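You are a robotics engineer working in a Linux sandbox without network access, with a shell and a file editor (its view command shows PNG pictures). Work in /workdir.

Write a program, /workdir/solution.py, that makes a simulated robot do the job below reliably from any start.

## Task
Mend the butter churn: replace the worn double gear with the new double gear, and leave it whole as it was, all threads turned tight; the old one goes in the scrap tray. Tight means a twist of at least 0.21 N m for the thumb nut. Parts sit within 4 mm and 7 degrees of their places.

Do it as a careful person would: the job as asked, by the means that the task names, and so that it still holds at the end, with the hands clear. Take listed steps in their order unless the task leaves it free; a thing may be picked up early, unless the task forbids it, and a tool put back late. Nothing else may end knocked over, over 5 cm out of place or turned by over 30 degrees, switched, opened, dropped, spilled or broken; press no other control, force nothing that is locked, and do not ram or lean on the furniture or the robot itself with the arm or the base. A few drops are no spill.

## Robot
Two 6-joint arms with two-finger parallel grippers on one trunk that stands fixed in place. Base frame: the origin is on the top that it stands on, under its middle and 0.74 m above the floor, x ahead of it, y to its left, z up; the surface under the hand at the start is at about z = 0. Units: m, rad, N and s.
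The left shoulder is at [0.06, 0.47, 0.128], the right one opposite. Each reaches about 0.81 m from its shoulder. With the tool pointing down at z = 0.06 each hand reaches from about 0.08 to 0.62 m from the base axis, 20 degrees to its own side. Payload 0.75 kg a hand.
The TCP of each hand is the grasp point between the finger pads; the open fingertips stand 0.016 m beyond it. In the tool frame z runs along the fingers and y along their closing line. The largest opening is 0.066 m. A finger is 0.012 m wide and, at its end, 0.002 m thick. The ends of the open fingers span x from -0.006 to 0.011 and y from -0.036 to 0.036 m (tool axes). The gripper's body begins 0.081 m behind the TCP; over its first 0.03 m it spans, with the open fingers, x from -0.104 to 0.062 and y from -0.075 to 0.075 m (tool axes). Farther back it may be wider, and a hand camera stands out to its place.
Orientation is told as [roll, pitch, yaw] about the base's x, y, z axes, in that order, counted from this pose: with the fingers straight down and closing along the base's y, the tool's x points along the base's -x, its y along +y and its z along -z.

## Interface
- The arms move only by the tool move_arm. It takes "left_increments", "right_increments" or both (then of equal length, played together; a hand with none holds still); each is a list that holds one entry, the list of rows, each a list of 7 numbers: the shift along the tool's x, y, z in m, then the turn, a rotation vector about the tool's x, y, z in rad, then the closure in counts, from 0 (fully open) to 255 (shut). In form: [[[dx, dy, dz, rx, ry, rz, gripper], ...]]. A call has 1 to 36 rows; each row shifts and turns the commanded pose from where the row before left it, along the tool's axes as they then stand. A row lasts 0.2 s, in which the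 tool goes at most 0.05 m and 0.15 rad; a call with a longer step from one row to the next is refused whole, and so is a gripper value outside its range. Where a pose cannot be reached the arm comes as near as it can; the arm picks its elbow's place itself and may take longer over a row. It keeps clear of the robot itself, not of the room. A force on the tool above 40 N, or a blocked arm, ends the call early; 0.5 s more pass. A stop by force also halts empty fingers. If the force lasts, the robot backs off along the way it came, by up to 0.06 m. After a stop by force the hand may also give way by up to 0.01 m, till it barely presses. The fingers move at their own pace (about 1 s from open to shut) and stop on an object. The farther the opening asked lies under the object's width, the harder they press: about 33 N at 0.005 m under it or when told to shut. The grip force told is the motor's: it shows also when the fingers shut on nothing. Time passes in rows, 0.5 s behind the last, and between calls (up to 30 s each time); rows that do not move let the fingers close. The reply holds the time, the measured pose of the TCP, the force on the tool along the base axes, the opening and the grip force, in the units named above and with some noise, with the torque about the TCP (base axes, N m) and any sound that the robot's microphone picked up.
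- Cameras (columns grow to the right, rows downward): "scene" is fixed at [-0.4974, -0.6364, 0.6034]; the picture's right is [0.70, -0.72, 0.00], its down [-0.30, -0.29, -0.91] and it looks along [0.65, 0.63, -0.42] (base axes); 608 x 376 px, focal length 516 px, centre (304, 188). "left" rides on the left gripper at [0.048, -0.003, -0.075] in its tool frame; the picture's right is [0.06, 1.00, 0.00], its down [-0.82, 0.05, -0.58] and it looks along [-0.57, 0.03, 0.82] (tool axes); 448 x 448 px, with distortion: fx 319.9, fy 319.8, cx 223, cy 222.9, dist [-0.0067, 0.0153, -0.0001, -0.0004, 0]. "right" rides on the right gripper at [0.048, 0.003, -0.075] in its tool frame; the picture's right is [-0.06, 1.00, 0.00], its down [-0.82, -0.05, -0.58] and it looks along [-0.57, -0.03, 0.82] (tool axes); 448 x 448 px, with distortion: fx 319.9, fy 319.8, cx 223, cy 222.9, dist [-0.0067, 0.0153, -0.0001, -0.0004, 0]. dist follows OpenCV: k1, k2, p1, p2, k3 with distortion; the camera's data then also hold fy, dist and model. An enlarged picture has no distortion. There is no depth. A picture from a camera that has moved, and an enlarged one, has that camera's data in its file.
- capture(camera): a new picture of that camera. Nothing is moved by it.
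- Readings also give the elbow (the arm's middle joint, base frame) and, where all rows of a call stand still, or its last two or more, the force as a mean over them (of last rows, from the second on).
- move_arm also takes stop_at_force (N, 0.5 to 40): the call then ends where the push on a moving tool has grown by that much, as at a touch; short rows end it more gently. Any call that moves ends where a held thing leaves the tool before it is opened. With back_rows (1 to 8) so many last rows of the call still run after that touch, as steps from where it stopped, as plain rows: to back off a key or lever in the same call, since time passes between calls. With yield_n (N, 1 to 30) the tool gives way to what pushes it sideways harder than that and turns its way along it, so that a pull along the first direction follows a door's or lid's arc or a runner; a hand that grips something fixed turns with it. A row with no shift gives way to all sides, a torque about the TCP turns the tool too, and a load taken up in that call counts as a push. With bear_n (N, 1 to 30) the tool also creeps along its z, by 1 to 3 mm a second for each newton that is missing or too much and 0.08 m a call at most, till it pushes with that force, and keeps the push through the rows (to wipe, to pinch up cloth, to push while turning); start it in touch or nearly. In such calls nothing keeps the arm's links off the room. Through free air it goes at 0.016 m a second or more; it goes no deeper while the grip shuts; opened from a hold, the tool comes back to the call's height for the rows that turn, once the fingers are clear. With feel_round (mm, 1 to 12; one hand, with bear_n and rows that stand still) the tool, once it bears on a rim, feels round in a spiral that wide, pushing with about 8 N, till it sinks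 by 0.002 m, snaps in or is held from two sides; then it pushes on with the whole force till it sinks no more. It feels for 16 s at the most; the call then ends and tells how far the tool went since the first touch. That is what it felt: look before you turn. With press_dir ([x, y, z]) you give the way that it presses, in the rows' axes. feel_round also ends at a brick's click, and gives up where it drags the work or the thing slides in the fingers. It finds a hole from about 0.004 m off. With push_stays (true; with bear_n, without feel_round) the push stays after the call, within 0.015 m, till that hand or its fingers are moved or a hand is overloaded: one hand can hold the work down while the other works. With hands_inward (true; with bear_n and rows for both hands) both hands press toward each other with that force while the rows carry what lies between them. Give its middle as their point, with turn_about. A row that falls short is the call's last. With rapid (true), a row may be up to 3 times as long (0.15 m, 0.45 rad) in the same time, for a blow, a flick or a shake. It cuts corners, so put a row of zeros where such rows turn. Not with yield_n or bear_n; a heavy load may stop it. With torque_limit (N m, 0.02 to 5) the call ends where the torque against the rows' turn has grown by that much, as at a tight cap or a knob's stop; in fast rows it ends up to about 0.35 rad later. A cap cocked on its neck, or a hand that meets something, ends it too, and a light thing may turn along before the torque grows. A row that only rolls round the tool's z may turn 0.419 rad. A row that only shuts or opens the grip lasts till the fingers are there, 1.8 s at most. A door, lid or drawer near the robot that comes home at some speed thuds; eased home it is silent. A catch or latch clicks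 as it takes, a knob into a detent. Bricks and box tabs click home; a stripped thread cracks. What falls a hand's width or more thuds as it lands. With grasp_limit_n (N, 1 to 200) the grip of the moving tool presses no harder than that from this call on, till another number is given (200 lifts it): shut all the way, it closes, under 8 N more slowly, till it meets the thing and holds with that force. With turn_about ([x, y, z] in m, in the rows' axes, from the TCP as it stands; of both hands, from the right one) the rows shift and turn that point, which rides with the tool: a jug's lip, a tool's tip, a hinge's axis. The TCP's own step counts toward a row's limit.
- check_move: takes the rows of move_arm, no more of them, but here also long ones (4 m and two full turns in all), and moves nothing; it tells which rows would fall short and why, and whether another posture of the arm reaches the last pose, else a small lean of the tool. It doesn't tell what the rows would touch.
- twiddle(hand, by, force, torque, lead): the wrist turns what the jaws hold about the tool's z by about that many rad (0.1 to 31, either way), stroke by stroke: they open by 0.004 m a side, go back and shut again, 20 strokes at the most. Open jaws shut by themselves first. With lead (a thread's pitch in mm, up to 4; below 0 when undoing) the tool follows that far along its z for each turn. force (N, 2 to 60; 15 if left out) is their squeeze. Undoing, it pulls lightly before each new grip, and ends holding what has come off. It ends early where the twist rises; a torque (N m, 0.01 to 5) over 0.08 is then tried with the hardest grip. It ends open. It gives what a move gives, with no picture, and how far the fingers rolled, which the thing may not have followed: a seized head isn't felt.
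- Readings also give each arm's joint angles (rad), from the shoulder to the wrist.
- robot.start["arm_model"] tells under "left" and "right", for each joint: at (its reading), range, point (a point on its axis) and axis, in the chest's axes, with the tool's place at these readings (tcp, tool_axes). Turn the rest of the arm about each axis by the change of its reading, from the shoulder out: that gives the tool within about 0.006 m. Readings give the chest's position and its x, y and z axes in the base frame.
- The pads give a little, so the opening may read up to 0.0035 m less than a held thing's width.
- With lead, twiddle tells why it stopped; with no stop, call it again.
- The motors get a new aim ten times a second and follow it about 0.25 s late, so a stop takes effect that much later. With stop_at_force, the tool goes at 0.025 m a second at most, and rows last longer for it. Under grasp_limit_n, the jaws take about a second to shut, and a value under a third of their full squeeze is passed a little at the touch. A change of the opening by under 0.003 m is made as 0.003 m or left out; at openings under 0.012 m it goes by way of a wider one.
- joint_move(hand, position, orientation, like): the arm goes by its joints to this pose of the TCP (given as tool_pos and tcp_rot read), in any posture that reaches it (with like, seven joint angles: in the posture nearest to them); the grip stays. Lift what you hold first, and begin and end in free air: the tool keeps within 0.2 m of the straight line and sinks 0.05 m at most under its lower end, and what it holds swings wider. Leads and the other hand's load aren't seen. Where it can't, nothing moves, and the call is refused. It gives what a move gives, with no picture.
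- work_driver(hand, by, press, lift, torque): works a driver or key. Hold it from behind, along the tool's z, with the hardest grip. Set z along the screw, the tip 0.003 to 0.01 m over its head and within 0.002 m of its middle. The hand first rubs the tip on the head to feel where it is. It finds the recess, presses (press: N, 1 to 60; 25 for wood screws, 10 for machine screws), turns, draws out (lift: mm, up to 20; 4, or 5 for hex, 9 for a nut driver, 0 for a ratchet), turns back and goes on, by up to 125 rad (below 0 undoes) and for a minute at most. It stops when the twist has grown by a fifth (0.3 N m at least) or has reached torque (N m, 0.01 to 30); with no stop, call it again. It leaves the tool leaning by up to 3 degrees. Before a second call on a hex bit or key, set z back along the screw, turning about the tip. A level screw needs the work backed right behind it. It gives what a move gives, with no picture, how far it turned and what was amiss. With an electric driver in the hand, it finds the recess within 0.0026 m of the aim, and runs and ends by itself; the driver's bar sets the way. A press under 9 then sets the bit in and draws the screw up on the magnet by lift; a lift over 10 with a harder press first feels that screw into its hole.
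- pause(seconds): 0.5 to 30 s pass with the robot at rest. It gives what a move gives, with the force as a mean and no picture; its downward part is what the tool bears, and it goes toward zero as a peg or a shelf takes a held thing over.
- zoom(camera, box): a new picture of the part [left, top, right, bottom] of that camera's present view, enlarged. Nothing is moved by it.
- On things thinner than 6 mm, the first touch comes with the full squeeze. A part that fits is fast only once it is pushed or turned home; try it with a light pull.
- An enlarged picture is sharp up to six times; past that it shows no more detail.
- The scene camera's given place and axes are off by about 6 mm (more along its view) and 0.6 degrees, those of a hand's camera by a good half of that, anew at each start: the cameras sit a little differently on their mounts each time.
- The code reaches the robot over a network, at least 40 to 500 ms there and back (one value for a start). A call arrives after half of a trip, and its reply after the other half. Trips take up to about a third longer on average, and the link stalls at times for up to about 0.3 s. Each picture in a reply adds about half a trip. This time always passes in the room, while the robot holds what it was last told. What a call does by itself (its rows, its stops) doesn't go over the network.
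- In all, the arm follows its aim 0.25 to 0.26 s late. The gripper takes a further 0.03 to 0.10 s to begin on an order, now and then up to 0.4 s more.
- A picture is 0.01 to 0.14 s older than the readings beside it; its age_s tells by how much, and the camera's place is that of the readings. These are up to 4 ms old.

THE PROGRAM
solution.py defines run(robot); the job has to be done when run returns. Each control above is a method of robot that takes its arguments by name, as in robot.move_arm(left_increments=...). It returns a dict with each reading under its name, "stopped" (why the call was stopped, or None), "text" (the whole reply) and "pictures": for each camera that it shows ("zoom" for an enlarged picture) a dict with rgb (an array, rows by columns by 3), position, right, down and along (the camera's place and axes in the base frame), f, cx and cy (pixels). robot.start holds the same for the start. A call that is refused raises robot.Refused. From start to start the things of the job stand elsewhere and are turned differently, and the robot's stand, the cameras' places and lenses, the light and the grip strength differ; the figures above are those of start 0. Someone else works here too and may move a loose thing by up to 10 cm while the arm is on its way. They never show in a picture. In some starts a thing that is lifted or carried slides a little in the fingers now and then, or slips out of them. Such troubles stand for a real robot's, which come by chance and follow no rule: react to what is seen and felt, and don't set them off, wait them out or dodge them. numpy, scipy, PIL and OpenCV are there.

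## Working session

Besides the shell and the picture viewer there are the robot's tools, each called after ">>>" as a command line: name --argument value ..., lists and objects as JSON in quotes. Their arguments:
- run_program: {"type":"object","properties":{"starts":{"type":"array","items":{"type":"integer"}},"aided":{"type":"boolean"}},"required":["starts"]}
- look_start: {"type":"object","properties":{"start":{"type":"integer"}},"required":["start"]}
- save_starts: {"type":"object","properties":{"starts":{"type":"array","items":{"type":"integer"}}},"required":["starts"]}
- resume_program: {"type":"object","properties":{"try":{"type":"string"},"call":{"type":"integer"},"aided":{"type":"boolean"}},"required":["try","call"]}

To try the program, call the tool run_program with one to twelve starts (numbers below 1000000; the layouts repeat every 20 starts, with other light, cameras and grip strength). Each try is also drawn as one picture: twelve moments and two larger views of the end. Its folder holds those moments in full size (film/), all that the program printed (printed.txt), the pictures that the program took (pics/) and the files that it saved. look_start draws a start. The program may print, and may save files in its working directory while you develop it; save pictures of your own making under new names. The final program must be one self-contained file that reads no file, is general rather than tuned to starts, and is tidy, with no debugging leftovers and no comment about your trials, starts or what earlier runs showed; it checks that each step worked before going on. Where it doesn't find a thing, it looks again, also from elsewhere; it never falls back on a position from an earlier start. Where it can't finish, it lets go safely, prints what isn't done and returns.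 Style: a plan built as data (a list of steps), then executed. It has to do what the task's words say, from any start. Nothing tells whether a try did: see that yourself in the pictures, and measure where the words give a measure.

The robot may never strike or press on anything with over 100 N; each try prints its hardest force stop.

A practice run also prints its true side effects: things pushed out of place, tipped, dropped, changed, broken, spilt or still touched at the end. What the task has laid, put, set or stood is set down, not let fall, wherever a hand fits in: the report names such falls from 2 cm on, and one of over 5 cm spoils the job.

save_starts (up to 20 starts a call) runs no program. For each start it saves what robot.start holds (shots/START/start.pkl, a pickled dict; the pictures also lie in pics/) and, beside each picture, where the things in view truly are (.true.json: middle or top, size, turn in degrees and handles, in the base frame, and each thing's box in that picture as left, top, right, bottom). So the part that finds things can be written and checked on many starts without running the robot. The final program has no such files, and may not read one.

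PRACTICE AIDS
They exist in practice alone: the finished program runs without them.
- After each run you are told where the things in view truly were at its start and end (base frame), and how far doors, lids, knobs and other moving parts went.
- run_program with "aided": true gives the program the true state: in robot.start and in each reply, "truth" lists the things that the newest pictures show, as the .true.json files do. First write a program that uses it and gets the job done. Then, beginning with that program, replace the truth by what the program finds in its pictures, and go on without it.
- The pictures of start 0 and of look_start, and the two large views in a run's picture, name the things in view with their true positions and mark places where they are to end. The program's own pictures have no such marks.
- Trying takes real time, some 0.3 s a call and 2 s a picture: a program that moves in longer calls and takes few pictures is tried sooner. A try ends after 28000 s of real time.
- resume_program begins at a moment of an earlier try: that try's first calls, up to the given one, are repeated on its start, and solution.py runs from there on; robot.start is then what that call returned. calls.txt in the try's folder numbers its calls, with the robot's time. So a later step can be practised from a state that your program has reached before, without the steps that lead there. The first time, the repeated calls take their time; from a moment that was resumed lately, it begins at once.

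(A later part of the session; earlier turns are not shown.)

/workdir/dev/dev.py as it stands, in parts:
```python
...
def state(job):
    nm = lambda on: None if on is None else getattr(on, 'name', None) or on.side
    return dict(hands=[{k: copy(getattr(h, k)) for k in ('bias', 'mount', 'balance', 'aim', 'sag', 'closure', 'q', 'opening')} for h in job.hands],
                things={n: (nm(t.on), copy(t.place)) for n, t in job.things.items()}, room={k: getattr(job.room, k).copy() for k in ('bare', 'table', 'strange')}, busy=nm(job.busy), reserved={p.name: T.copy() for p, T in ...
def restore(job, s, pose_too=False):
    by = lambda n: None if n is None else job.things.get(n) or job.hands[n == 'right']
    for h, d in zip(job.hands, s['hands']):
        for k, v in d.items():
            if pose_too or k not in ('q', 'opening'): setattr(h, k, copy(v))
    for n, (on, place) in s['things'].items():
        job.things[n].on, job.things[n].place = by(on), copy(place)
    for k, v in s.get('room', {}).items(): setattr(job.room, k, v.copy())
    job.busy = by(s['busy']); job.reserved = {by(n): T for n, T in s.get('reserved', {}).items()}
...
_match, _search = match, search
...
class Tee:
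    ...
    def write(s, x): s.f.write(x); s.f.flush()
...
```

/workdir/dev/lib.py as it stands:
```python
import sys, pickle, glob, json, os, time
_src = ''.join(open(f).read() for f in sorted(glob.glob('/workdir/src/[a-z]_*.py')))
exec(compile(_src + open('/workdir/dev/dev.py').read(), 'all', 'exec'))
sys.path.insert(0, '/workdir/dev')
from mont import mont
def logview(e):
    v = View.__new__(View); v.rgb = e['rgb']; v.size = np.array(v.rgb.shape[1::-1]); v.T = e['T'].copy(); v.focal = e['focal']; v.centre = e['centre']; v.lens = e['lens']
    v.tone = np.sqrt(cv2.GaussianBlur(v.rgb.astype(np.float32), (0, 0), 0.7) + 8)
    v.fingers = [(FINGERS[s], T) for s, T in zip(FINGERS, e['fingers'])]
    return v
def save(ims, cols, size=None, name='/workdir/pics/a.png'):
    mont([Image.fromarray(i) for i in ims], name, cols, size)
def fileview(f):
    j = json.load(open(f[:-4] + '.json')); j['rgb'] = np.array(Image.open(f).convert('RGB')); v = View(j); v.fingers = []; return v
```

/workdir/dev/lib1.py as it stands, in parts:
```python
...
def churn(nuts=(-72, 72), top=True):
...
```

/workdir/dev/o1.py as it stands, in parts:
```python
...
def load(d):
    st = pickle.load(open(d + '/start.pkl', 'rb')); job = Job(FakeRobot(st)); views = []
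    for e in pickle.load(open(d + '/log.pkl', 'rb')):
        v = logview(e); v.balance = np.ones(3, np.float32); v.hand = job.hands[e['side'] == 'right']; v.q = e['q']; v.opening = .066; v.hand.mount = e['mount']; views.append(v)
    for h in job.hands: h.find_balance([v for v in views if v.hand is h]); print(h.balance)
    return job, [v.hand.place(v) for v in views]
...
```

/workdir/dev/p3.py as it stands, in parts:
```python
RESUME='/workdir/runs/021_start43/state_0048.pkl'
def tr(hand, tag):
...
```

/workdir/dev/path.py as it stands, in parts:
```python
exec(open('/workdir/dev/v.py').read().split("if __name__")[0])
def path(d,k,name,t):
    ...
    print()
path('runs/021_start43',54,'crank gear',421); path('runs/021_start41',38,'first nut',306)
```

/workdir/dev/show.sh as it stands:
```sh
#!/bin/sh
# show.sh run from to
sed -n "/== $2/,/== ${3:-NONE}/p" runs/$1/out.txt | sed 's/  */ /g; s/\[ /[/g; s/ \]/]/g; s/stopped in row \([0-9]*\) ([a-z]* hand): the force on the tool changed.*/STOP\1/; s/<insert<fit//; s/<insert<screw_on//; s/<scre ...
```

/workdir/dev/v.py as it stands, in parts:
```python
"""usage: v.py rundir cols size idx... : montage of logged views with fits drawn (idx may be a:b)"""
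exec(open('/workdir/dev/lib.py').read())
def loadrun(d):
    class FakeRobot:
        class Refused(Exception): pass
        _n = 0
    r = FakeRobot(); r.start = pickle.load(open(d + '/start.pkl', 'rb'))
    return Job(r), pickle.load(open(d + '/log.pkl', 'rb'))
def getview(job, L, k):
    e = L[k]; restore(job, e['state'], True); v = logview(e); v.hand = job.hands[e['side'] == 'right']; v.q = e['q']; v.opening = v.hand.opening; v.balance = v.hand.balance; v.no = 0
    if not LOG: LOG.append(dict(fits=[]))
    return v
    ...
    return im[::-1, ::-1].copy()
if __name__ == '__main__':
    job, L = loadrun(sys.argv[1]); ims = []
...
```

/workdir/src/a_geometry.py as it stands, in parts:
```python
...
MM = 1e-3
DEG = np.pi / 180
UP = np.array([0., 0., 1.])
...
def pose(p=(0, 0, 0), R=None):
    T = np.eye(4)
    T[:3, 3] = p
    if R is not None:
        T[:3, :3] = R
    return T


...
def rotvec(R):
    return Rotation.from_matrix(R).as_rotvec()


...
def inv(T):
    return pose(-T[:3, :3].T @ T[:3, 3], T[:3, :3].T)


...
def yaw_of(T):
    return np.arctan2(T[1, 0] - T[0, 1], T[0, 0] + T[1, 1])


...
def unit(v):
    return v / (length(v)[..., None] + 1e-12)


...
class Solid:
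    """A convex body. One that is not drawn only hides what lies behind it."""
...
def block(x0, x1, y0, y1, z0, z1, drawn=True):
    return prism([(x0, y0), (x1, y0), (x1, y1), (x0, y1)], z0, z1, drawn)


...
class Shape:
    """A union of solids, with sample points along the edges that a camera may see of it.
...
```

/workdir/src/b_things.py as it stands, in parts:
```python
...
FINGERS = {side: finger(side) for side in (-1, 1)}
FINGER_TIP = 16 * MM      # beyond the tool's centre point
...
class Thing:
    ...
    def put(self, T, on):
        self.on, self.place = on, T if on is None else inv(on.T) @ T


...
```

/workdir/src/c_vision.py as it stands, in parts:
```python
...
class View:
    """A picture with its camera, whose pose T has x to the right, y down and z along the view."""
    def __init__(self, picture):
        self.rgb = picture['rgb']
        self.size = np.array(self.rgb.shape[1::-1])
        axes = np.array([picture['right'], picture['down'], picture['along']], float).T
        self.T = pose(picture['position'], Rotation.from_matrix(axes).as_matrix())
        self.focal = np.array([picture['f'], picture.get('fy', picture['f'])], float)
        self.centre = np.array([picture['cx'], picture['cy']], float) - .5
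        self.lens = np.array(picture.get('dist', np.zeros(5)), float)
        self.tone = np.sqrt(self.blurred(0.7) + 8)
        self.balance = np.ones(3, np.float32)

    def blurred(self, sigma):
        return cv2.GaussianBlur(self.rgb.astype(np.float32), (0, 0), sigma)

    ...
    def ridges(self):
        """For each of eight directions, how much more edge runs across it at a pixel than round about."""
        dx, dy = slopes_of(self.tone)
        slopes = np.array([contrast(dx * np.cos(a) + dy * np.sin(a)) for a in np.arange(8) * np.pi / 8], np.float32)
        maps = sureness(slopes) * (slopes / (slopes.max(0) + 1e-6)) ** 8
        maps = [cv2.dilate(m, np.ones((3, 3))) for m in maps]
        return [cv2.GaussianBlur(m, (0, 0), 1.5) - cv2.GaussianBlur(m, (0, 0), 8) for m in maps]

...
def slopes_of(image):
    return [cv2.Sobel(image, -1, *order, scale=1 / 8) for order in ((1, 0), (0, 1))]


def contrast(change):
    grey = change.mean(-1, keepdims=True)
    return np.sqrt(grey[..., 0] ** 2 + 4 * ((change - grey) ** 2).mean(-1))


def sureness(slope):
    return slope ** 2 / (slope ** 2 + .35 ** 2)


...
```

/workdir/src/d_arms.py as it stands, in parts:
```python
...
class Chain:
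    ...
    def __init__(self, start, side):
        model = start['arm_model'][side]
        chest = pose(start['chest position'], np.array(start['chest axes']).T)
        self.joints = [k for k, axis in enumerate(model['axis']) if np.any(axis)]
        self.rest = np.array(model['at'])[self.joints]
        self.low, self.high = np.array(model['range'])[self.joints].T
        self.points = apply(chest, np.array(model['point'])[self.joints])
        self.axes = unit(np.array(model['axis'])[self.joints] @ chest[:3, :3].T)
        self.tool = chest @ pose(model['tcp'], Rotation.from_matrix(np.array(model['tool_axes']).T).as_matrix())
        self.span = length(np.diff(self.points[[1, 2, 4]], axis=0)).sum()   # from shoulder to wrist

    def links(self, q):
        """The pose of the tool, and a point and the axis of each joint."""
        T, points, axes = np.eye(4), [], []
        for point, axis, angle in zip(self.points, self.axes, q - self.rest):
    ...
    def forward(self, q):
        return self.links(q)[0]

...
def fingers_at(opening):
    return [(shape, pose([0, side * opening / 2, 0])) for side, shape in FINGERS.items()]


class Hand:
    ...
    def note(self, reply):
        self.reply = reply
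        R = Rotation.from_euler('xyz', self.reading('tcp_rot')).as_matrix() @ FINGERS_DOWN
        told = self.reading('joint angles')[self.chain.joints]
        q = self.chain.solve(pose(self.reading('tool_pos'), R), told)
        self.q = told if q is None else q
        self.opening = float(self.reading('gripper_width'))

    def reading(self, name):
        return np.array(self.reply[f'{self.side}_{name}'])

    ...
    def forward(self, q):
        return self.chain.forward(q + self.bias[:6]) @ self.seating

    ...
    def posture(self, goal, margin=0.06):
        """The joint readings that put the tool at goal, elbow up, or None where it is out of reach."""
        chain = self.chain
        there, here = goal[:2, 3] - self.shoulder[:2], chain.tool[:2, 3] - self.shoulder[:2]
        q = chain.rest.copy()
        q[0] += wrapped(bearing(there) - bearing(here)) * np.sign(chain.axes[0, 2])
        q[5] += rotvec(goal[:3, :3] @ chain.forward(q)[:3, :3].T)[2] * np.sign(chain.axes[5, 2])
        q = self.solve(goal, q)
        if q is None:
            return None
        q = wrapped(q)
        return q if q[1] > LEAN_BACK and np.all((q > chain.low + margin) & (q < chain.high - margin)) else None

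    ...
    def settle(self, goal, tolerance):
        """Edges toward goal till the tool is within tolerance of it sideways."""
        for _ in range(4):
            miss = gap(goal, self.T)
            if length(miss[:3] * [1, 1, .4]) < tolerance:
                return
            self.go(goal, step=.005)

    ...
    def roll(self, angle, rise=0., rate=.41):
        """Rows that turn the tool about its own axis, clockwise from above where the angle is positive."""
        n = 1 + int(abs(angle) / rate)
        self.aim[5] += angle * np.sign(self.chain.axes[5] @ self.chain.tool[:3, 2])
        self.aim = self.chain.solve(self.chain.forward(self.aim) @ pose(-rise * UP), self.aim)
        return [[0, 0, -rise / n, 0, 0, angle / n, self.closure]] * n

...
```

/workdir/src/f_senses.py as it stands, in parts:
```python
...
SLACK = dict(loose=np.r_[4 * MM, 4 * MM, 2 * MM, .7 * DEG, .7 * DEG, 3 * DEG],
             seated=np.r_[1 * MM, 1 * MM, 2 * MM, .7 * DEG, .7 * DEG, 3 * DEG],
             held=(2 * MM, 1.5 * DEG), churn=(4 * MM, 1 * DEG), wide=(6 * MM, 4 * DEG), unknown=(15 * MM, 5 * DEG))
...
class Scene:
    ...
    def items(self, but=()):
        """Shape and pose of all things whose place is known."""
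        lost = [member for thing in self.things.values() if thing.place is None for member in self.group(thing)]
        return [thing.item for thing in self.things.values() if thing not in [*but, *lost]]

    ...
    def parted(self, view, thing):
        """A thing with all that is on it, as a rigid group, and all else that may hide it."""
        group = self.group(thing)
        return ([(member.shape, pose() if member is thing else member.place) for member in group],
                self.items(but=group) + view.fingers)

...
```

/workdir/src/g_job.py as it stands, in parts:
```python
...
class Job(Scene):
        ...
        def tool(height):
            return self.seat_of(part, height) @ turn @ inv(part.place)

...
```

View /workdir/pics/b.png

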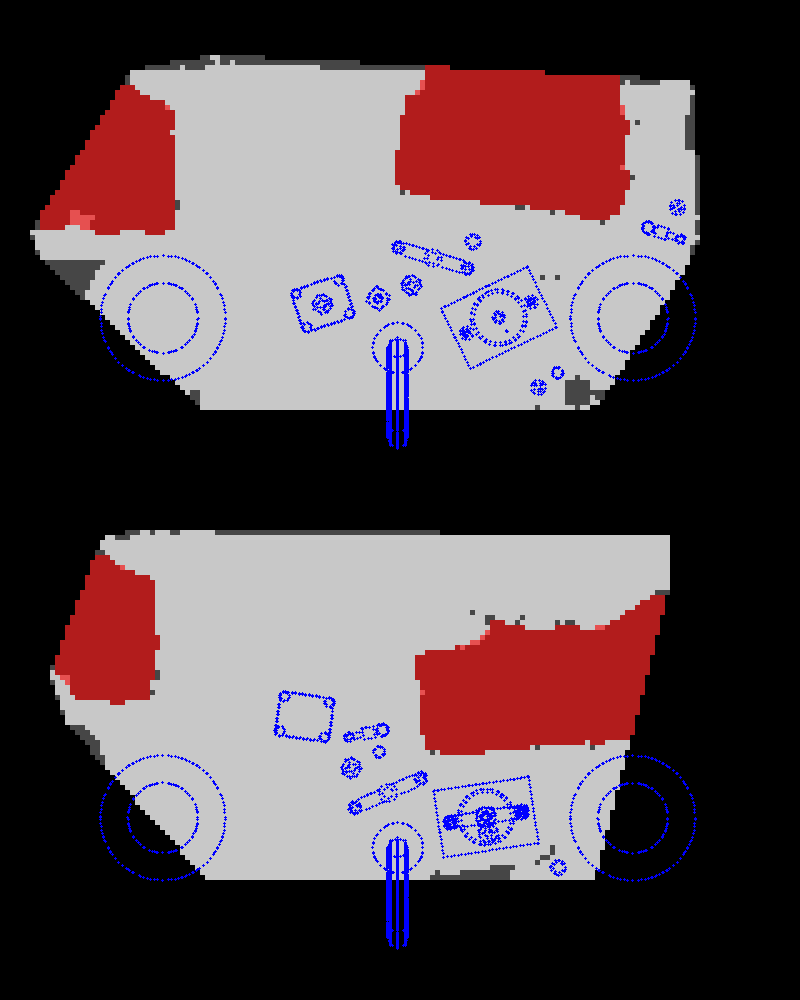

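View /workdir/runs/024_start60/film.png

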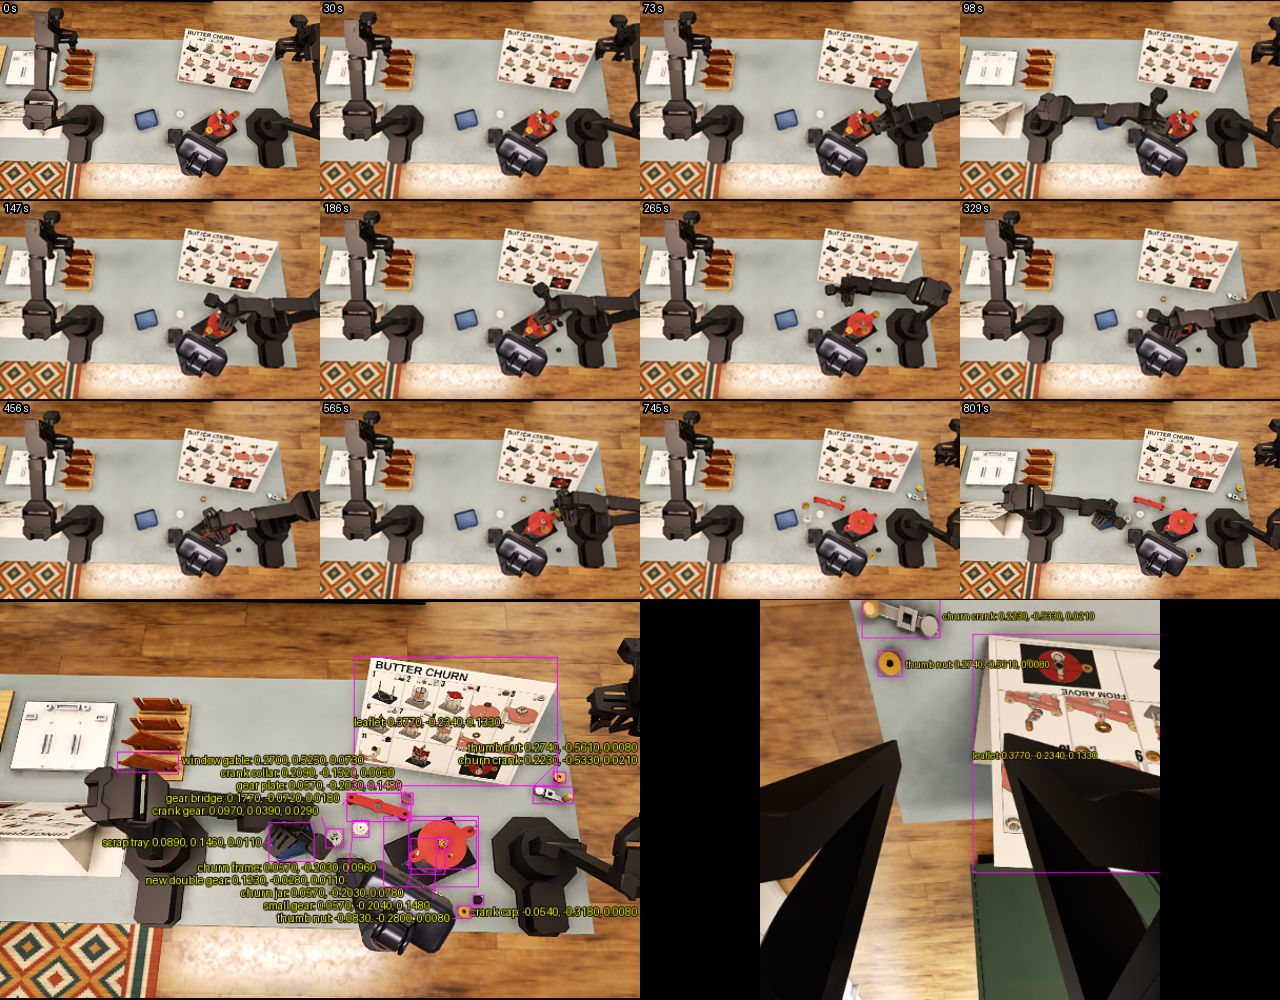

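```bash
cd /workdir && grep -l twiddle runs/*/solution.py dev/*.py; for f in $(grep -l twiddle runs/*/calls.txt); do echo $f; grep -B1 -A1 twiddle $f | cut -c1-200 | head -24; done; grep -h "out of reach" runs/024_start60/out.txt | sed 's/.*right hand out/out/' | sort | uniq -c; python3 - <<'E'
import pickle,numpy as np
M=pickle.load(open('/workdir/runs/024_start60/moves.pkl','rb'))
for m in M:
    if not m['ok'] and 'touch_down' in m['who'] and 'collar' in m['step']: print(m['q'])
s=pickle.load(open('/workdir/runs/024_start60/start.pkl','rb'))
for k in ('left','right'): print(np.round(s['arm_model'][k]['range'],2).tolist(), np.round(s['arm_model'][k]['axis'],2).tolist())
E
```

```text
runs/007_start17/solution.py
runs/023_start43/solution.py
runs/024_start60/solution.py
runs/024_start65/solution.py
runs/024_start68/solution.py
runs/024_start71/solution.py
dev/e4.py
dev/p3.py
runs/007_start17/calls.txt
30 25.2 s capture
31 61.4 s twiddle
32 61.5 s capture
33 98.3 s twiddle
34 98.4 s capture
runs/009_start17/calls.txt
30 25.2 s capture
31 61.4 s twiddle
32 61.5 s capture
33 98.3 s twiddle
34 100.9 s move_arm
runs/023_start43/calls.txt
89 135.3 s capture
90 149.4 s twiddle
91 149.4 s capture
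      2 out of reach, approached as far as the arm can: row 1 (row 1: the arm would meet the robot's body; 
[ 2.50249474 -0.4095968   2.57679744 -0.00360756  0.98526299  0.00569522]
[ 2.50260731 -0.40987845  2.57740903 -0.00360653  0.98493333  0.00580801]
[ 1.10329985  0.20521493  2.05900537  0.03988977  0.8807652  -0.56215123]
[[-3.05, 3.05], [-1.82, 1.22], [0.0, 0.0], [0.03, 3.11], [-3.05, 3.05], [-1.83, 2.2], [-3.05, 3.05]] [[0.0, 0.0, -1.0], [0.0, 1.0, 0.0], [0.0, 0.0, 0.0], [0.0, 1.0, 0.0], [-0.94, 0.0, -0.34], [0.0, 1.0, 0.0], [0.01, -0.0, 1.0]]
[[-3.05, 3.05], [-1.82, 1.22], [0.0, 0.0], [0.03, 3.11], [-3.05, 3.05], [-1.83, 2.2], [-3.05, 3.05]] [[0.0, 0.0, 1.0], [-0.19, 0.98, 0.0], [0.0, 0.0, 0.0], [-0.19, 0.98, 0.0], [0.92, 0.17, 0.36], [-0.18, 0.98, -0.0], [-0.01, -0.0, -1.0]]
```

```bash
cd /workdir && cat dev/e4.py; cut -c1-260 runs/007_start17/printed.txt | tail -22; echo; W=170 sh dev/show.sh 024_start60 'unscrew first' 'unscrew second' | grep -E "turn|see.*nut" | head -30
```

```text
def run(robot):
    h = Hand(robot, 'right'); h.calibrate()
    t = truth(robot.start, 'churn frame')[0]
    C = pose([*t['centre'][:2], 0], rz(np.radians(t['yaw'])))
    sh = churn()
    h.go(at(C, [0, -50, 300], 110)); h.show('over')
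    C = track(h, sh, C, (16, 12, 8, 6, 4, 2, 1))
    for k in range(1):
        print(h.settle(at(C, [72, 0, 235], 160), quiet=False))
        C = track(h, sh, C)
    h.grip(.046)
    print(h.settle(at(C, [72, 0, 215], 160), quiet=False))
    C = track(h, sh, C)
    print(h.settle(at(C, [72, 0, 198], 160), quiet=False))
    C = track(h, sh, C)
    print(h.settle(at(C, [72, 0, 198], 160), quiet=False))
    C = track(h, sh, C)
    print('GIVEN', h.given.tolist(), h.mount.tolist(), C.tolist())
    h.grip(0); h.show('grip')
    C = track(h, sh, C)
    for k in range(2):
        h.take(robot.twiddle(hand='right', by=-6.28, force=30, lead=-1.25)); h.show('tw')
        print([(x['centre'], x['yaw']) for x in truth(h.r, 'thumb nut')])
        C = track(h, sh, C)
        print([(x['centre'], x['yaw']) for x in LOG[-1][1]['truth'] if x['name'] == 'thumb nut'])
    dump()
   settle [-0.41 -0.71 -2.32 -0.57  0.41  0.16]
[-0.41 -0.71 -2.32 -0.57  0.41  0.16]
  track  sc 0.76 change [ 0.66  0.11  0.16 -0.03 -0.03 -0.12] tool in obj [ 71.31  -1.06 195.73] [  0.28   0.48 160.2 ]
   settle [ 0.78 -1.08 -2.13 -0.54  0.45 -0.29]
   settle [-0.32 -0.48  0.17 -0.04  0.03  0.11]
   settle [-0.22 -0.38  0.47  0.02 -0.09  0.23]
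   settle [ 0.18 -0.18  0.77  0.08 -0.09  0.  ]
   settle [ 0.38  0.32  0.87  0.25 -0.15 -0.11]
   settle [ 0.48  0.42  0.87  0.25 -0.15 -0.11]
[ 0.48  0.42  0.87  0.25 -0.15 -0.11]
  track  sc 0.76 change [ 0.12  0.07 -0.38 -0.03  0.03 -0.03] tool in obj [ 70.58   0.55 199.42] [ -0.37  -0.37 159.91]
GIVEN [[-0.05899122246149917, -0.8162797943680631, -0.5746366965126141, 0.048562251096430975], [0.9982562606253763, -0.049456918380416826, -0.032225011195547035, 0.003139561762501575], [-0.0021151346856070623, -0.5755356726830623, 0.8177739392243535, -0.073397
grip t 25.1 p [ 135.7 -301.   199.3] F [ 1.9 -1.6  0.2] M [0.1, 0.24, 0.01] w 28.5 gf 32.8  
  track  sc 0.76 change [-0.04 -0.09  0.02  0.01 -0.02  0.07] tool in obj [ 70.45   0.4  199.5 ] [ -0.33  -0.36 159.87]
tw t 61.4 p [ 135.5 -303.4  199.9] F [0.3 0.  0.2] M [0.02, 0.0, -0.01] w 44.2 gf 0.2  ['fingers rolled: -6.283', 'strokes: 4']
[([0.088, -0.162, 0.186], -71.0), ([0.136, -0.298, 0.187], -76.0)]
  track  sc 0.76 change [ 0.11  0.41  0.15 -0.13  0.02  0.03] tool in obj [ 73.1   -0.59 199.96] [ -0.33  -0.89 158.26]
[([0.088, -0.162, 0.186], -71.0), ([0.136, -0.298, 0.187], -76.0)]
tw t 98.3 p [ 135.8 -304.5  200.8] F [0.1 0.4 1. ] M [0.0, -0.01, 0.0] w 44.1 gf 0.1  ['fingers rolled: -6.283', 'strokes: 4']
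[([0.088, -0.162, 0.186], -71.0), ([0.136, -0.298, 0.188], -78.0)]
  track  sc 0.72 change [-0.21 -0.09 -0.13 -0.06  0.04  0.15] tool in obj [ 74.16  -0.91 200.73] [ -0.54  -0.9  156.45]
[([0.088, -0.162, 0.186], -71.0), ([0.136, -0.298, 0.188], -78.0)]

 see[32] first nut True 0.67/103 0.75/117 change [0.11 0.26 -0.65 0.31 0.07 -0.41] place [-0.16 0.23 -0.65 0.11 0.3 -0.41]
 see[33] first nut True 0.79/146 change [-0.09 0.18 0.66 0.2 -0.32 0.16] place [-0.36 0.25 0.01 0.48 0.31 -0.25]
 r #114 t294 turn<unscrew p [11.77 -135.92 201.72] r0.50 miss F [-1.6 11.1 -0.5] Mz -0.03 w28.8 
 see[34] first nut True 0.76/142 change [-0.05 -0.2 -0.06 -0.45 0.08 -0.32] place [-0.22 0.1 0.42 0.18 -0.03 -0.57]
 r #120 t304 turn<unscrew p [11.61 -135.91 202.28] r0.50 miss F [-0.4 6.1 -0.4] Mz -0.06 w28.5 
 see[35] first nut True 0.82/150 change [-0.09 0.03 0.22 0.11 0.15 -0.94] place [-0.29 0.04 1.1 0.11 0.14 -1.51]
 r #129 t318 turn<unscrew p [11.48 -136.23 201.98] r0.50 miss F [-0.2 7.5 -0.2] Mz -0.04 w28.8 
 see[36] first nut True 0.80/146 change [0.03 -0.09 -0.04 0.17 0.1 -0.46] place [-0.2 0.01 1.52 0.11 0.34 -1.97]
 r #135 t329 turn<unscrew p [11.4 -135.52 203.01] r0.50 miss F [-2.4 11. 0.8] Mz -0.02 w28.3 
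 see[37] first nut True 0.77/142 change [0.02 -0.15 -0.17 -0.11 -0.03 0.09] place [-0.07 -0.05 1.82 0.08 0.23 -1.88]
 r #140 t338 turn<unscrew p [11.5 -136.52 203.4] r0.50 miss F [-0.8 7.9 -2.5] Mz -0.04 w29.0 
 see[38] first nut True 0.79/146 change [-0.05 0.02 0.15 -0.1 -0.1 0.45] place [-0.11 -0.09 2.44 0.11 0.09 -1.43]
 r #145 t347 turn<unscrew p [11.2 -136.03 203.5] r0.50 miss F [-0.8 7.5 -0.1] Mz -0.08 w28.3 
 see[39] first nut True 0.80/148 change [0. -0.1 -0.13 -0.08 0.07 -0.4] place [-0.02 -0.14 2.77 0. 0.06 -1.83]
 r #151 t358 turn<unscrew p [10.79 -136.04 204.27] r0.50 miss F [-0.5 7.1 -0.4] Mz 0.00 w29.0 
 see[40] first nut True 0.80/146 change [-0.09 0.1 0.21 0.15 0.13 0.65] place [-0.16 -0.16 3.45 -0.03 0.25 -1.17]
 r #158 t369 turn<unscrew p [10.52 -136.42 202.22] r0.50 miss F [-1.7 11.3 -0.5] Mz -0.03 w28.3 
 see[41] first nut True 0.84/162 change [0.1 -0.07 -0.11 -0. -0.35 -0.08] place [-0.04 -0.12 3.79 0.26 0.06 -1.26]
 r #165 t381 turn<unscrew p [10.29 -137.04 203.9] r0.50 miss F [0.1 4.9 1.1] Mz -0.07 w29.0 
 see[42] first nut True 0.79/151 change [-0.04 0.07 0.04 0.36 0.06 0.] place [-0.12 -0.12 4.3 0.4 0.39 -1.25]
 r #172 t392 turn<unscrew p [10.18 -136.66 206.31] r0.50 miss F [-0.8 4.7 -1.5] Mz -0.04 w28.3 
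 see[43] first nut True 0.84/153 change [0.01 -0.14 -0.07 -0.3 0.04 -0.02] place [-0. -0.19 4.69 0.21 0.17 -1.27]
 r #178 t403 turn<unscrew p [8.46 -136.97 205.51] r0.50 miss F [-1.9 9.7 -0.8] Mz -0.02 w29.0 
 see[44] first nut True 0.84/159 change [0.03 -0.02 -0.03 -0.07 0.09 -0.83] place [0.03 -0.17 5.13 0.1 0.16 -2.1]
 r #184 t413 turn<unscrew p [6.54 -137.99 205.95] r0.51 miss F [-0.7 4.8 -2.2] Mz -0.04 w28.5 
 see[45] first nut True 0.86/160 change [-0.1 0.17 0.16 0.48 0.32 0.05] place [-0.16 -0.17 5.75 0.1 0.74 -2.05]
 r #192 t426 turn<unscrew p [6.47 -137.88 206.87] r0.50 miss F [-2.7 7.9 -0.2] Mz -0.02 w28.8 
 see[46] first nut True 0.87/160 change [0.09 -0.23 -0.23 -0.54 -0.23 -0.15] place [0.08 -0.22 5.98 -0.01 0.16 -2.2]
 r #199 t438 turn<unscrew p [6.34 -137.4 206.94] r0.49 miss F [-0.7 6. -4.3] Mz -0.02 w28.8 
 see[47] first nut True 0.85/158 change [-0.04 0.14 0.19 0.26 0.06 1.07] place [-0.06 -0.17 6.64 0.08 0.4 -1.13]
```

```bash
cd /workdir && cat > dev/tone.py <<'E'
exec(open('/workdir/dev/v.py').read().split("if __name__")[0])
from multiprocessing import Pool
P_=[.5]
def steps_across(self, pixels, normals, reach):
    offsets = np.arange(-reach - 1, reach + 1.01, .5)
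    img = self.blurred(.7); p=P_[0]; img=(img+8)**p
    tones = 0
    for k in (-1, 0, 1):
        line = (pixels + k * normals[:, ::-1] * [1, -1])[:, None] + offsets[:, None] * normals[:, None]
        tones = tones + cv2.remap(img, line.astype(np.float32), None, cv2.INTER_CUBIC, borderMode=cv2.BORDER_REPLICATE)/3
    tones=np.maximum(tones,1)
    slope = contrast(tones[:, 2:] - tones[:, :-2]); r=tones**(.5/p); soft=contrast(r[:,2:]-r[:,:-2])[:,1:-1]
    before, here, after = slope[:, :-2], slope[:, 1:-1], slope[:, 2:]
    peak = np.where((here > before) & (here >= after) & (soft > .12), soft, 0)
    place = offsets[2:-2] + np.clip(.25 * (before - after) / np.minimum(before - 2 * here + after, -1e-9), -.5, .5)
    best = np.argsort(-peak, axis=1)[:, :6]
    return np.take_along_axis(place, best, 1), np.take_along_axis(sureness(peak), best, 1)
View.steps_across=steps_across
def one(r):
    job,L=loadrun('runs/'+r); out=[]
    for p in (.5,1,1.5,2.2):
        P_[0]=p; res={}
        for k,e in enumerate(L):
            names=[f[0] for f in e['fits']]
            if len(names)==2 and names[0]=='churn' and e['who'].startswith('glance<reach_for') and names[1] not in res:
                v=getview(job,L,k); part=job.things[names[1]]
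                if part.on is not job.churn: continue
                job.churn.put(e['fits'][0][1],None)
                rigid,others=job.parted(v,job.churn); c=_match(v,rigid,job.churn.T,others,SLACK['churn'],(2,1,.7)); job.churn.put(c.T,None)
                part.put(e['fits'][1][1],job.churn)
                rigid,others=job.parted(v,part); m=_match(v,rigid,part.T,others,(4*MM,1*DEG),(2,1,.7))
                f=_match(v,fingers_at(v.opening),v.hand.forward(v.q),(),(5*MM,.45*DEG),(2,1,.7),FINGER_TIP*UP)
                res[names[1]]=((inv(c.T)@m.T)[2,3]-part.seat[2,3])*1e3,m.score,c.score,(inv(v.hand.forward(v.q))@f.T)[:3,3]*1e3,f.score
        out.append('%s p%.1f '%(r,p)+' '.join('%s %.1f(%.2f)'%(n[:7],a[0],a[1]) for n,a in res.items())+' churn %.2f'%np.mean([a[2] for a in res.values()])+' fingers '+str(np.mean([a[3] for a in res.values()],0))+' %.2f'%np.mean([a[4] for a in res.values()]))
    return '\n'.join(out)
print('\n'.join(Pool(2).map(one,['024_start71','024_start60','024_start65','024_start68','021_start43','021_start41'])))
E
OMP_NUM_THREADS=1 python3 dev/tone.py; python3 - <<'E'
import json,glob
for f in glob.glob('/workdir/shots/1/pics/*scene.true.json')+glob.glob('/workdir/shots/2/pics/*scene.true.json'):
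    j=json.load(open(f)); j=j if isinstance(j,list) else j.get('things',j)
    for x in j: print(x['name'],x.get('size'),x.get('foot_top_z'))
E
```

```text
024_start71 p0.5 cap 2.8(0.58) crank 0.4(0.85) collar -1.6(0.79) churn 0.74 fingers [-0.1  -0.03  0.08] 0.99
024_start71 p1.0 cap -1.0(0.66) crank 0.0(0.91) collar -0.2(0.79) churn 0.80 fingers [-0.39 -0.07  1.12] 0.99
024_start71 p1.5 cap -0.4(0.68) crank -0.3(0.90) collar -0.3(0.82) churn 0.80 fingers [-0.61 -0.1   1.93] 0.99
024_start71 p2.2 cap 0.6(0.68) crank -0.6(0.88) collar -0.7(0.88) churn 0.79 fingers [-0.84 -0.14  2.76] 0.98
024_start60 p0.5 cap -1.1(0.79) crank 0.1(0.96) collar 0.2(0.91) first n -0.7(0.69) second  -1.3(0.82) bridge 0.7(0.90) crank g 1.2(0.88) worn ge 0.4(0.76) churn 0.84 fingers [-0.08 -0.04  0.22] 0.99
024_start60 p1.0 cap -0.6(0.82) crank -0.1(0.96) collar -0.2(0.96) first n -0.8(0.72) second  -1.2(0.83) bridge 0.5(0.93) crank g 0.5(0.88) worn ge -0.1(0.75) churn 0.85 fingers [-0.26 -0.03  0.95] 0.98
024_start60 p1.5 cap -0.1(0.82) crank -0.2(0.96) collar -0.4(0.96) first n -0.9(0.80) second  -1.2(0.92) bridge 0.3(0.91) crank g -0.1(0.88) worn ge 0.3(0.75) churn 0.85 fingers [-0.39 -0.04  1.48] 0.97
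024_start60 p2.2 cap 0.5(0.79) crank -0.2(0.94) collar -0.9(0.98) first n -1.0(0.85) second  -1.3(0.93) bridge 0.2(0.88) crank g -0.6(0.87) worn ge 0.1(0.75) churn 0.84 fingers [-0.52 -0.04  2.  ] 0.96
024_start65 p0.5 cap -0.7(0.80) crank 0.0(0.96) collar -0.3(0.94) first n -0.4(0.82) churn 0.88 fingers [0.   0.   0.15] 0.98
024_start65 p1.0 cap -0.1(0.81) crank -0.1(0.97) collar -0.9(0.94) first n -0.5(0.86) churn 0.89 fingers [-0.15  0.02  0.74] 0.97
024_start65 p1.5 cap 0.4(0.77) crank -0.2(0.97) collar -1.1(0.95) first n -0.3(0.91) churn 0.90 fingers [-0.26  0.02  1.16] 0.96
024_start65 p2.2 cap 0.7(0.79) crank -0.3(0.96) collar -1.3(0.97) first n -0.4(0.89) churn 0.87 fingers [-0.36  0.01  1.58] 0.95
024_start68 p0.5 cap -0.7(0.84) crank 0.1(0.97) collar -0.3(0.88) first n -0.5(0.84) churn 0.88 fingers [ 0.02 -0.02  0.01] 0.99
024_start68 p1.0 cap -0.2(0.83) crank -0.1(0.97) collar -0.4(0.92) first n -0.7(0.86) churn 0.87 fingers [-0.14 -0.02  0.67] 0.98
024_start68 p1.5 cap 0.0(0.84) crank -0.1(0.95) collar -0.5(0.95) first n -1.1(0.88) churn 0.87 fingers [-0.25 -0.02  1.13] 0.96
024_start68 p2.2 cap 0.3(0.85) crank -0.2(0.93) collar -0.6(0.92) first n -1.3(0.89) churn 0.86 fingers [-0.36 -0.03  1.56] 0.94
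021_start43 p0.5 cap -0.3(0.95) crank 0.0(0.94) collar -0.1(0.95) first n -1.1(0.83) second  -0.9(0.77) bridge 0.7(0.95) crank g 1.1(0.86) churn 0.86 fingers [-0.12 -0.    0.4 ] 0.98
021_start43 p1.0 cap -0.3(0.92) crank -0.2(0.95) collar -0.5(0.97) first n -1.2(0.82) second  -0.6(0.81) bridge 0.7(0.96) crank g 0.4(0.88) churn 0.86 fingers [-0.27  0.01  1.01] 0.97
021_start43 p1.5 cap -0.1(0.92) crank -0.3(0.94) collar -0.7(0.97) first n -1.3(0.85) second  -0.5(0.85) bridge 0.6(0.95) crank g -0.0(0.89) churn 0.86 fingers [-0.38  0.01  1.45] 0.97
021_start43 p2.2 cap -0.0(0.92) crank -0.4(0.94) collar -1.0(0.97) first n -1.3(0.87) second  -0.5(0.88) bridge 0.5(0.95) crank g -0.3(0.89) churn 0.86 fingers [-0.48  0.01  1.88] 0.97
021_start41 p0.5 cap -0.9(0.80) crank -0.2(0.92) collar -1.7(0.82) first n -0.9(0.77) churn 0.85 fingers [-0.19 -0.01  0.47] 0.99
021_start41 p1.0 cap -0.6(0.81) crank -0.1(0.85) collar -1.1(0.86) first n -0.8(0.79) churn 0.88 fingers [-0.37 -0.    1.15] 0.99
021_start41 p1.5 cap -0.2(0.77) crank -0.5(0.84) collar -0.0(0.90) first n -0.5(0.79) churn 0.88 fingers [-0.49  0.    1.63] 0.99
021_start41 p2.2 cap 0.1(0.77) crank -0.6(0.81) collar 0.0(0.91) first n -0.6(0.81) churn 0.86 fingers [-0.6   0.    2.13] 0.98
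churn frame [0.194, 0.136, 0.191] [0.0, 0.191]
churn jar [0.1, 0.1, 0.111] [0.022, 0.133]
churn paddle [0.069, 0.069, 0.135] [0.027, 0.162]
gear plate [0.17, 0.112, 0.028] [0.134, 0.162]
small gear [0.027, 0.027, 0.012] [0.142, 0.154]
new double gear [0.043, 0.043, 0.022] [0.0, 0.022]
crank gear [0.047, 0.047, 0.057] [0.154, 0.211]
gear bridge [0.17, 0.036, 0.036] [0.142, 0.178]
crank collar [0.03, 0.03, 0.009] [0.178, 0.187]
churn crank [0.025, 0.09, 0.042] [0.187, 0.229]
crank cap [0.022, 0.022, 0.015] [0.203, 0.218]
thumb nut [0.03, 0.03, 0.015] [0.178, 0.193]
thumb nut [0.03, 0.03, 0.015] [0.178, 0.193]
worn double gear [0.043, 0.043, 0.022] [0.142, 0.164]
churn scrap [0.104, 0.084] None
window gable [0.158, 0.007, 0.125] [0.01, 0.135]
churn frame [0.194, 0.136, 0.191] [0.0, 0.191]
churn jar [0.1, 0.1, 0.111] [0.022, 0.133]
churn paddle [0.069, 0.069, 0.135] [0.027, 0.162]
gear plate [0.17, 0.112, 0.028] [0.134, 0.162]
new double gear [0.043, 0.043, 0.022] [0.0, 0.022]
crank gear [0.047, 0.047, 0.057] [0.154, 0.211]
gear bridge [0.17, 0.036, 0.036] [0.142, 0.178]
churn crank [0.025, 0.09, 0.042] [0.187, 0.229]
crank cap [0.022, 0.022, 0.015] [0.203, 0.218]
thumb nut [0.03, 0.03, 0.015] [0.178, 0.193]
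worn double gear [0.043, 0.043, 0.022] [0.142, 0.164]
leaflet [0.42, 0.193, 0.265] [0.0, 0.265]
window gable [0.158, 0.007, 0.125] [0.01, 0.135]
door gable [0.158, 0.007, 0.125] [0.01, 0.135]
gingerbread wall [0.12, 0.007, 0.07] [0.01, 0.08]
biscuit rack [0.15, 0.23, 0.022] [0.0, 0.022]
```

```bash
cd /workdir && cp -r src src_024 && python3 - <<'E'
def sub(p, *pairs):
    s=open(p).read()
    for a,b in pairs:
        assert s.count(a)==1,(p,a,s.count(a)); s=s.replace(a,b)
    open(p,'w').write(s)
sub('src/c_vision.py',
("        self.tone = np.sqrt(self.blurred(0.7) + 8)\n","        self.light = self.blurred(0.7) + 8\n"),
("slopes_of(self.tone)","slopes_of(np.sqrt(self.light))"),
("""        tones = 0
        for k in (-1, 0, 1):
            line = (pixels + k * normals[:, ::-1] * [1, -1])[:, None] + offsets[:, None] * normals[:, None]
            tones = tones + cv2.remap(self.tone, line.astype(np.float32), None, cv2.INTER_CUBIC,
                                      borderMode=cv2.BORDER_REPLICATE)
        slope = contrast((tones[:, 2:] - tones[:, :-2]) / 3)
        before, here, after = slope[:, :-2], slope[:, 1:-1], slope[:, 2:]
        peak = np.where((here > before) & (here >= after) & (here > .12), here, 0)
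""","""        lines = [(pixels + k * normals[:, ::-1] * [1, -1])[:, None] + offsets[:, None] * normals[:, None]
                 for k in (-1, 0, 1)]
        light = np.mean([cv2.remap(self.light, line.astype(np.float32), None, cv2.INTER_CUBIC,
                                   borderMode=cv2.BORDER_REPLICATE) for line in lines], 0).clip(1)
        slope, relative = (contrast(tone[:, 2:] - tone[:, :-2]) for tone in (light, np.sqrt(light)))
        before, here, after = slope[:, :-2], slope[:, 1:-1], slope[:, 2:]
        peak = np.where((here > before) & (here >= after) & (relative[:, 1:-1] > .12), relative[:, 1:-1], 0)
"""))
sub('dev/lib.py',("v.tone = np.sqrt(cv2.GaussianBlur(v.rgb.astype(np.float32), (0, 0), 0.7) + 8)","v.light = v.blurred(.7) + 8"))
sub('src/d_arms.py',
("""        self.rest = np.array(model['at'])[self.joints]
""","""        self.tool = chest @ pose(model['tcp'], Rotation.from_matrix(np.array(model['tool_axes']).T).as_matrix())
        axes = unit(np.array(model['axis'])[self.joints] @ chest[:3, :3].T)
        self.senses = np.r_[np.ones(5), np.sign(axes[5] @ self.tool[:3, 2])]   # both wrists count clockwise
        self.axes = axes * self.senses[:, None]
        self.rest = np.array(model['at'])[self.joints] * self.senses
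"""),
("""        self.axes = unit(np.array(model['axis'])[self.joints] @ chest[:3, :3].T)
        self.tool = chest @ pose(model['tcp'], Rotation.from_matrix(np.array(model['tool_axes']).T).as_matrix())
        self.span""","        self.span"),
("told = self.reading('joint angles')[self.chain.joints]\n","told = self.reading('joint angles')[self.chain.joints] * self.chain.senses\n"),
("        q[5] += rotvec(goal[:3, :3] @ chain.forward(q)[:3, :3].T)[2] * np.sign(chain.axes[5, 2])\n","        q[5] += yaw_of(inv(chain.forward(q)) @ goal)\n"),
("        self.aim[5] += angle * np.sign(self.chain.axes[5] @ self.chain.tool[:3, 2])\n","        self.aim[5] += angle\n"),
("[1, 1, .4]","[1, 1, .65]"))
sub('dev/dev.py',
("def restore(job, s, pose_too=False):\n","""def restore(job, s, pose_too=False):
    if 'v' not in s:
        s['v'] = 1
        for k in ('bias', 'aim', 'sag', 'q'): s['hands'][0][k][5] *= -1
"""),
("    return dict(hands=[","    return dict(v=1, hands=["))
sub('dev/v.py',("v.q = e['q'];","v.q = v.hand.q;"))
E
cat > dev/thick.py <<'E'
exec(open('/workdir/dev/v.py').read().split("if __name__")[0])
from multiprocessing import Pool
def finger2(side,t):
    levels = [(16, -2.45, 7.65, -.1, 1.5), (-7.5, -10.6, 12.35, 2.36, 11.7), (-44.5, -24.9, 18.4, 6.4, 30.5)]
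    rings = [[(x, side * y, z) for x in (x0-t, x1+t) for y in (y0-t, y1+t)] for z, x0, x1, y0, y1 in levels]
    solids = [Solid(rings[0] + rings[1]), Solid(rings[1] + rings[2]), block(-30, 24, side * 6.6, side * 45, -66, -41, drawn=False)]
    return Shape(solids, keep=lambda P: (np.abs(P[:, 2] + 7.5) > .01) & (P[:, 2] > -38), outline_only=True)
TS=(0,.05,.1,.15); F={t:{s:finger2(s,t) for s in (-1,1)} for t in TS}
def one(r):
    job,L=loadrun(r); out=[]
    for side in ('left','right'):
        k=[k for k,e in enumerate(L) if e['side']==side and 'calibrate' in e['who']]
        if not k: continue
        v=getview(job,L,k[0]); row=[]
        for t in TS:
            FINGERS.update(F[t]); T=v.hand.forward(v.q)
            f=_match(v,fingers_at(v.opening),T,(),(5*MM,.45*DEG),(2,1,.7),FINGER_TIP*UP)
            row.append(np.r_[(inv(T)@f.T)[:3,3]*1e3,(inv(f.T)@v.T)[:3,3]*1e3,f.score])
        out.append(row)
    return out
R=np.array(sum(Pool(2).map(one,glob.glob('runs/020*')+glob.glob('runs/024*')),[]))
print(R.shape); print(R.mean(0)); print(R.std(0))
E
OMP_NUM_THREADS=1 python3 dev/thick.py
```

```text
(28, 4, 7)
[[ -0.07  -0.     0.39  47.15  -0.05 -74.15   0.98]
 [ -0.01  -0.     0.03  47.06  -0.05 -73.82   0.98]
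 [  0.04  -0.    -0.31  46.96  -0.05 -73.5    0.98]
 [  0.1   -0.    -0.65  46.86  -0.05 -73.19   0.98]]
[[0.03 0.06 0.11 3.02 4.18 3.3  0.02]
 [0.03 0.05 0.1  3.03 4.16 3.27 0.02]
 [0.03 0.05 0.1  3.03 4.13 3.25 0.02]
 [0.03 0.04 0.11 3.04 4.11 3.23 0.02]]
```

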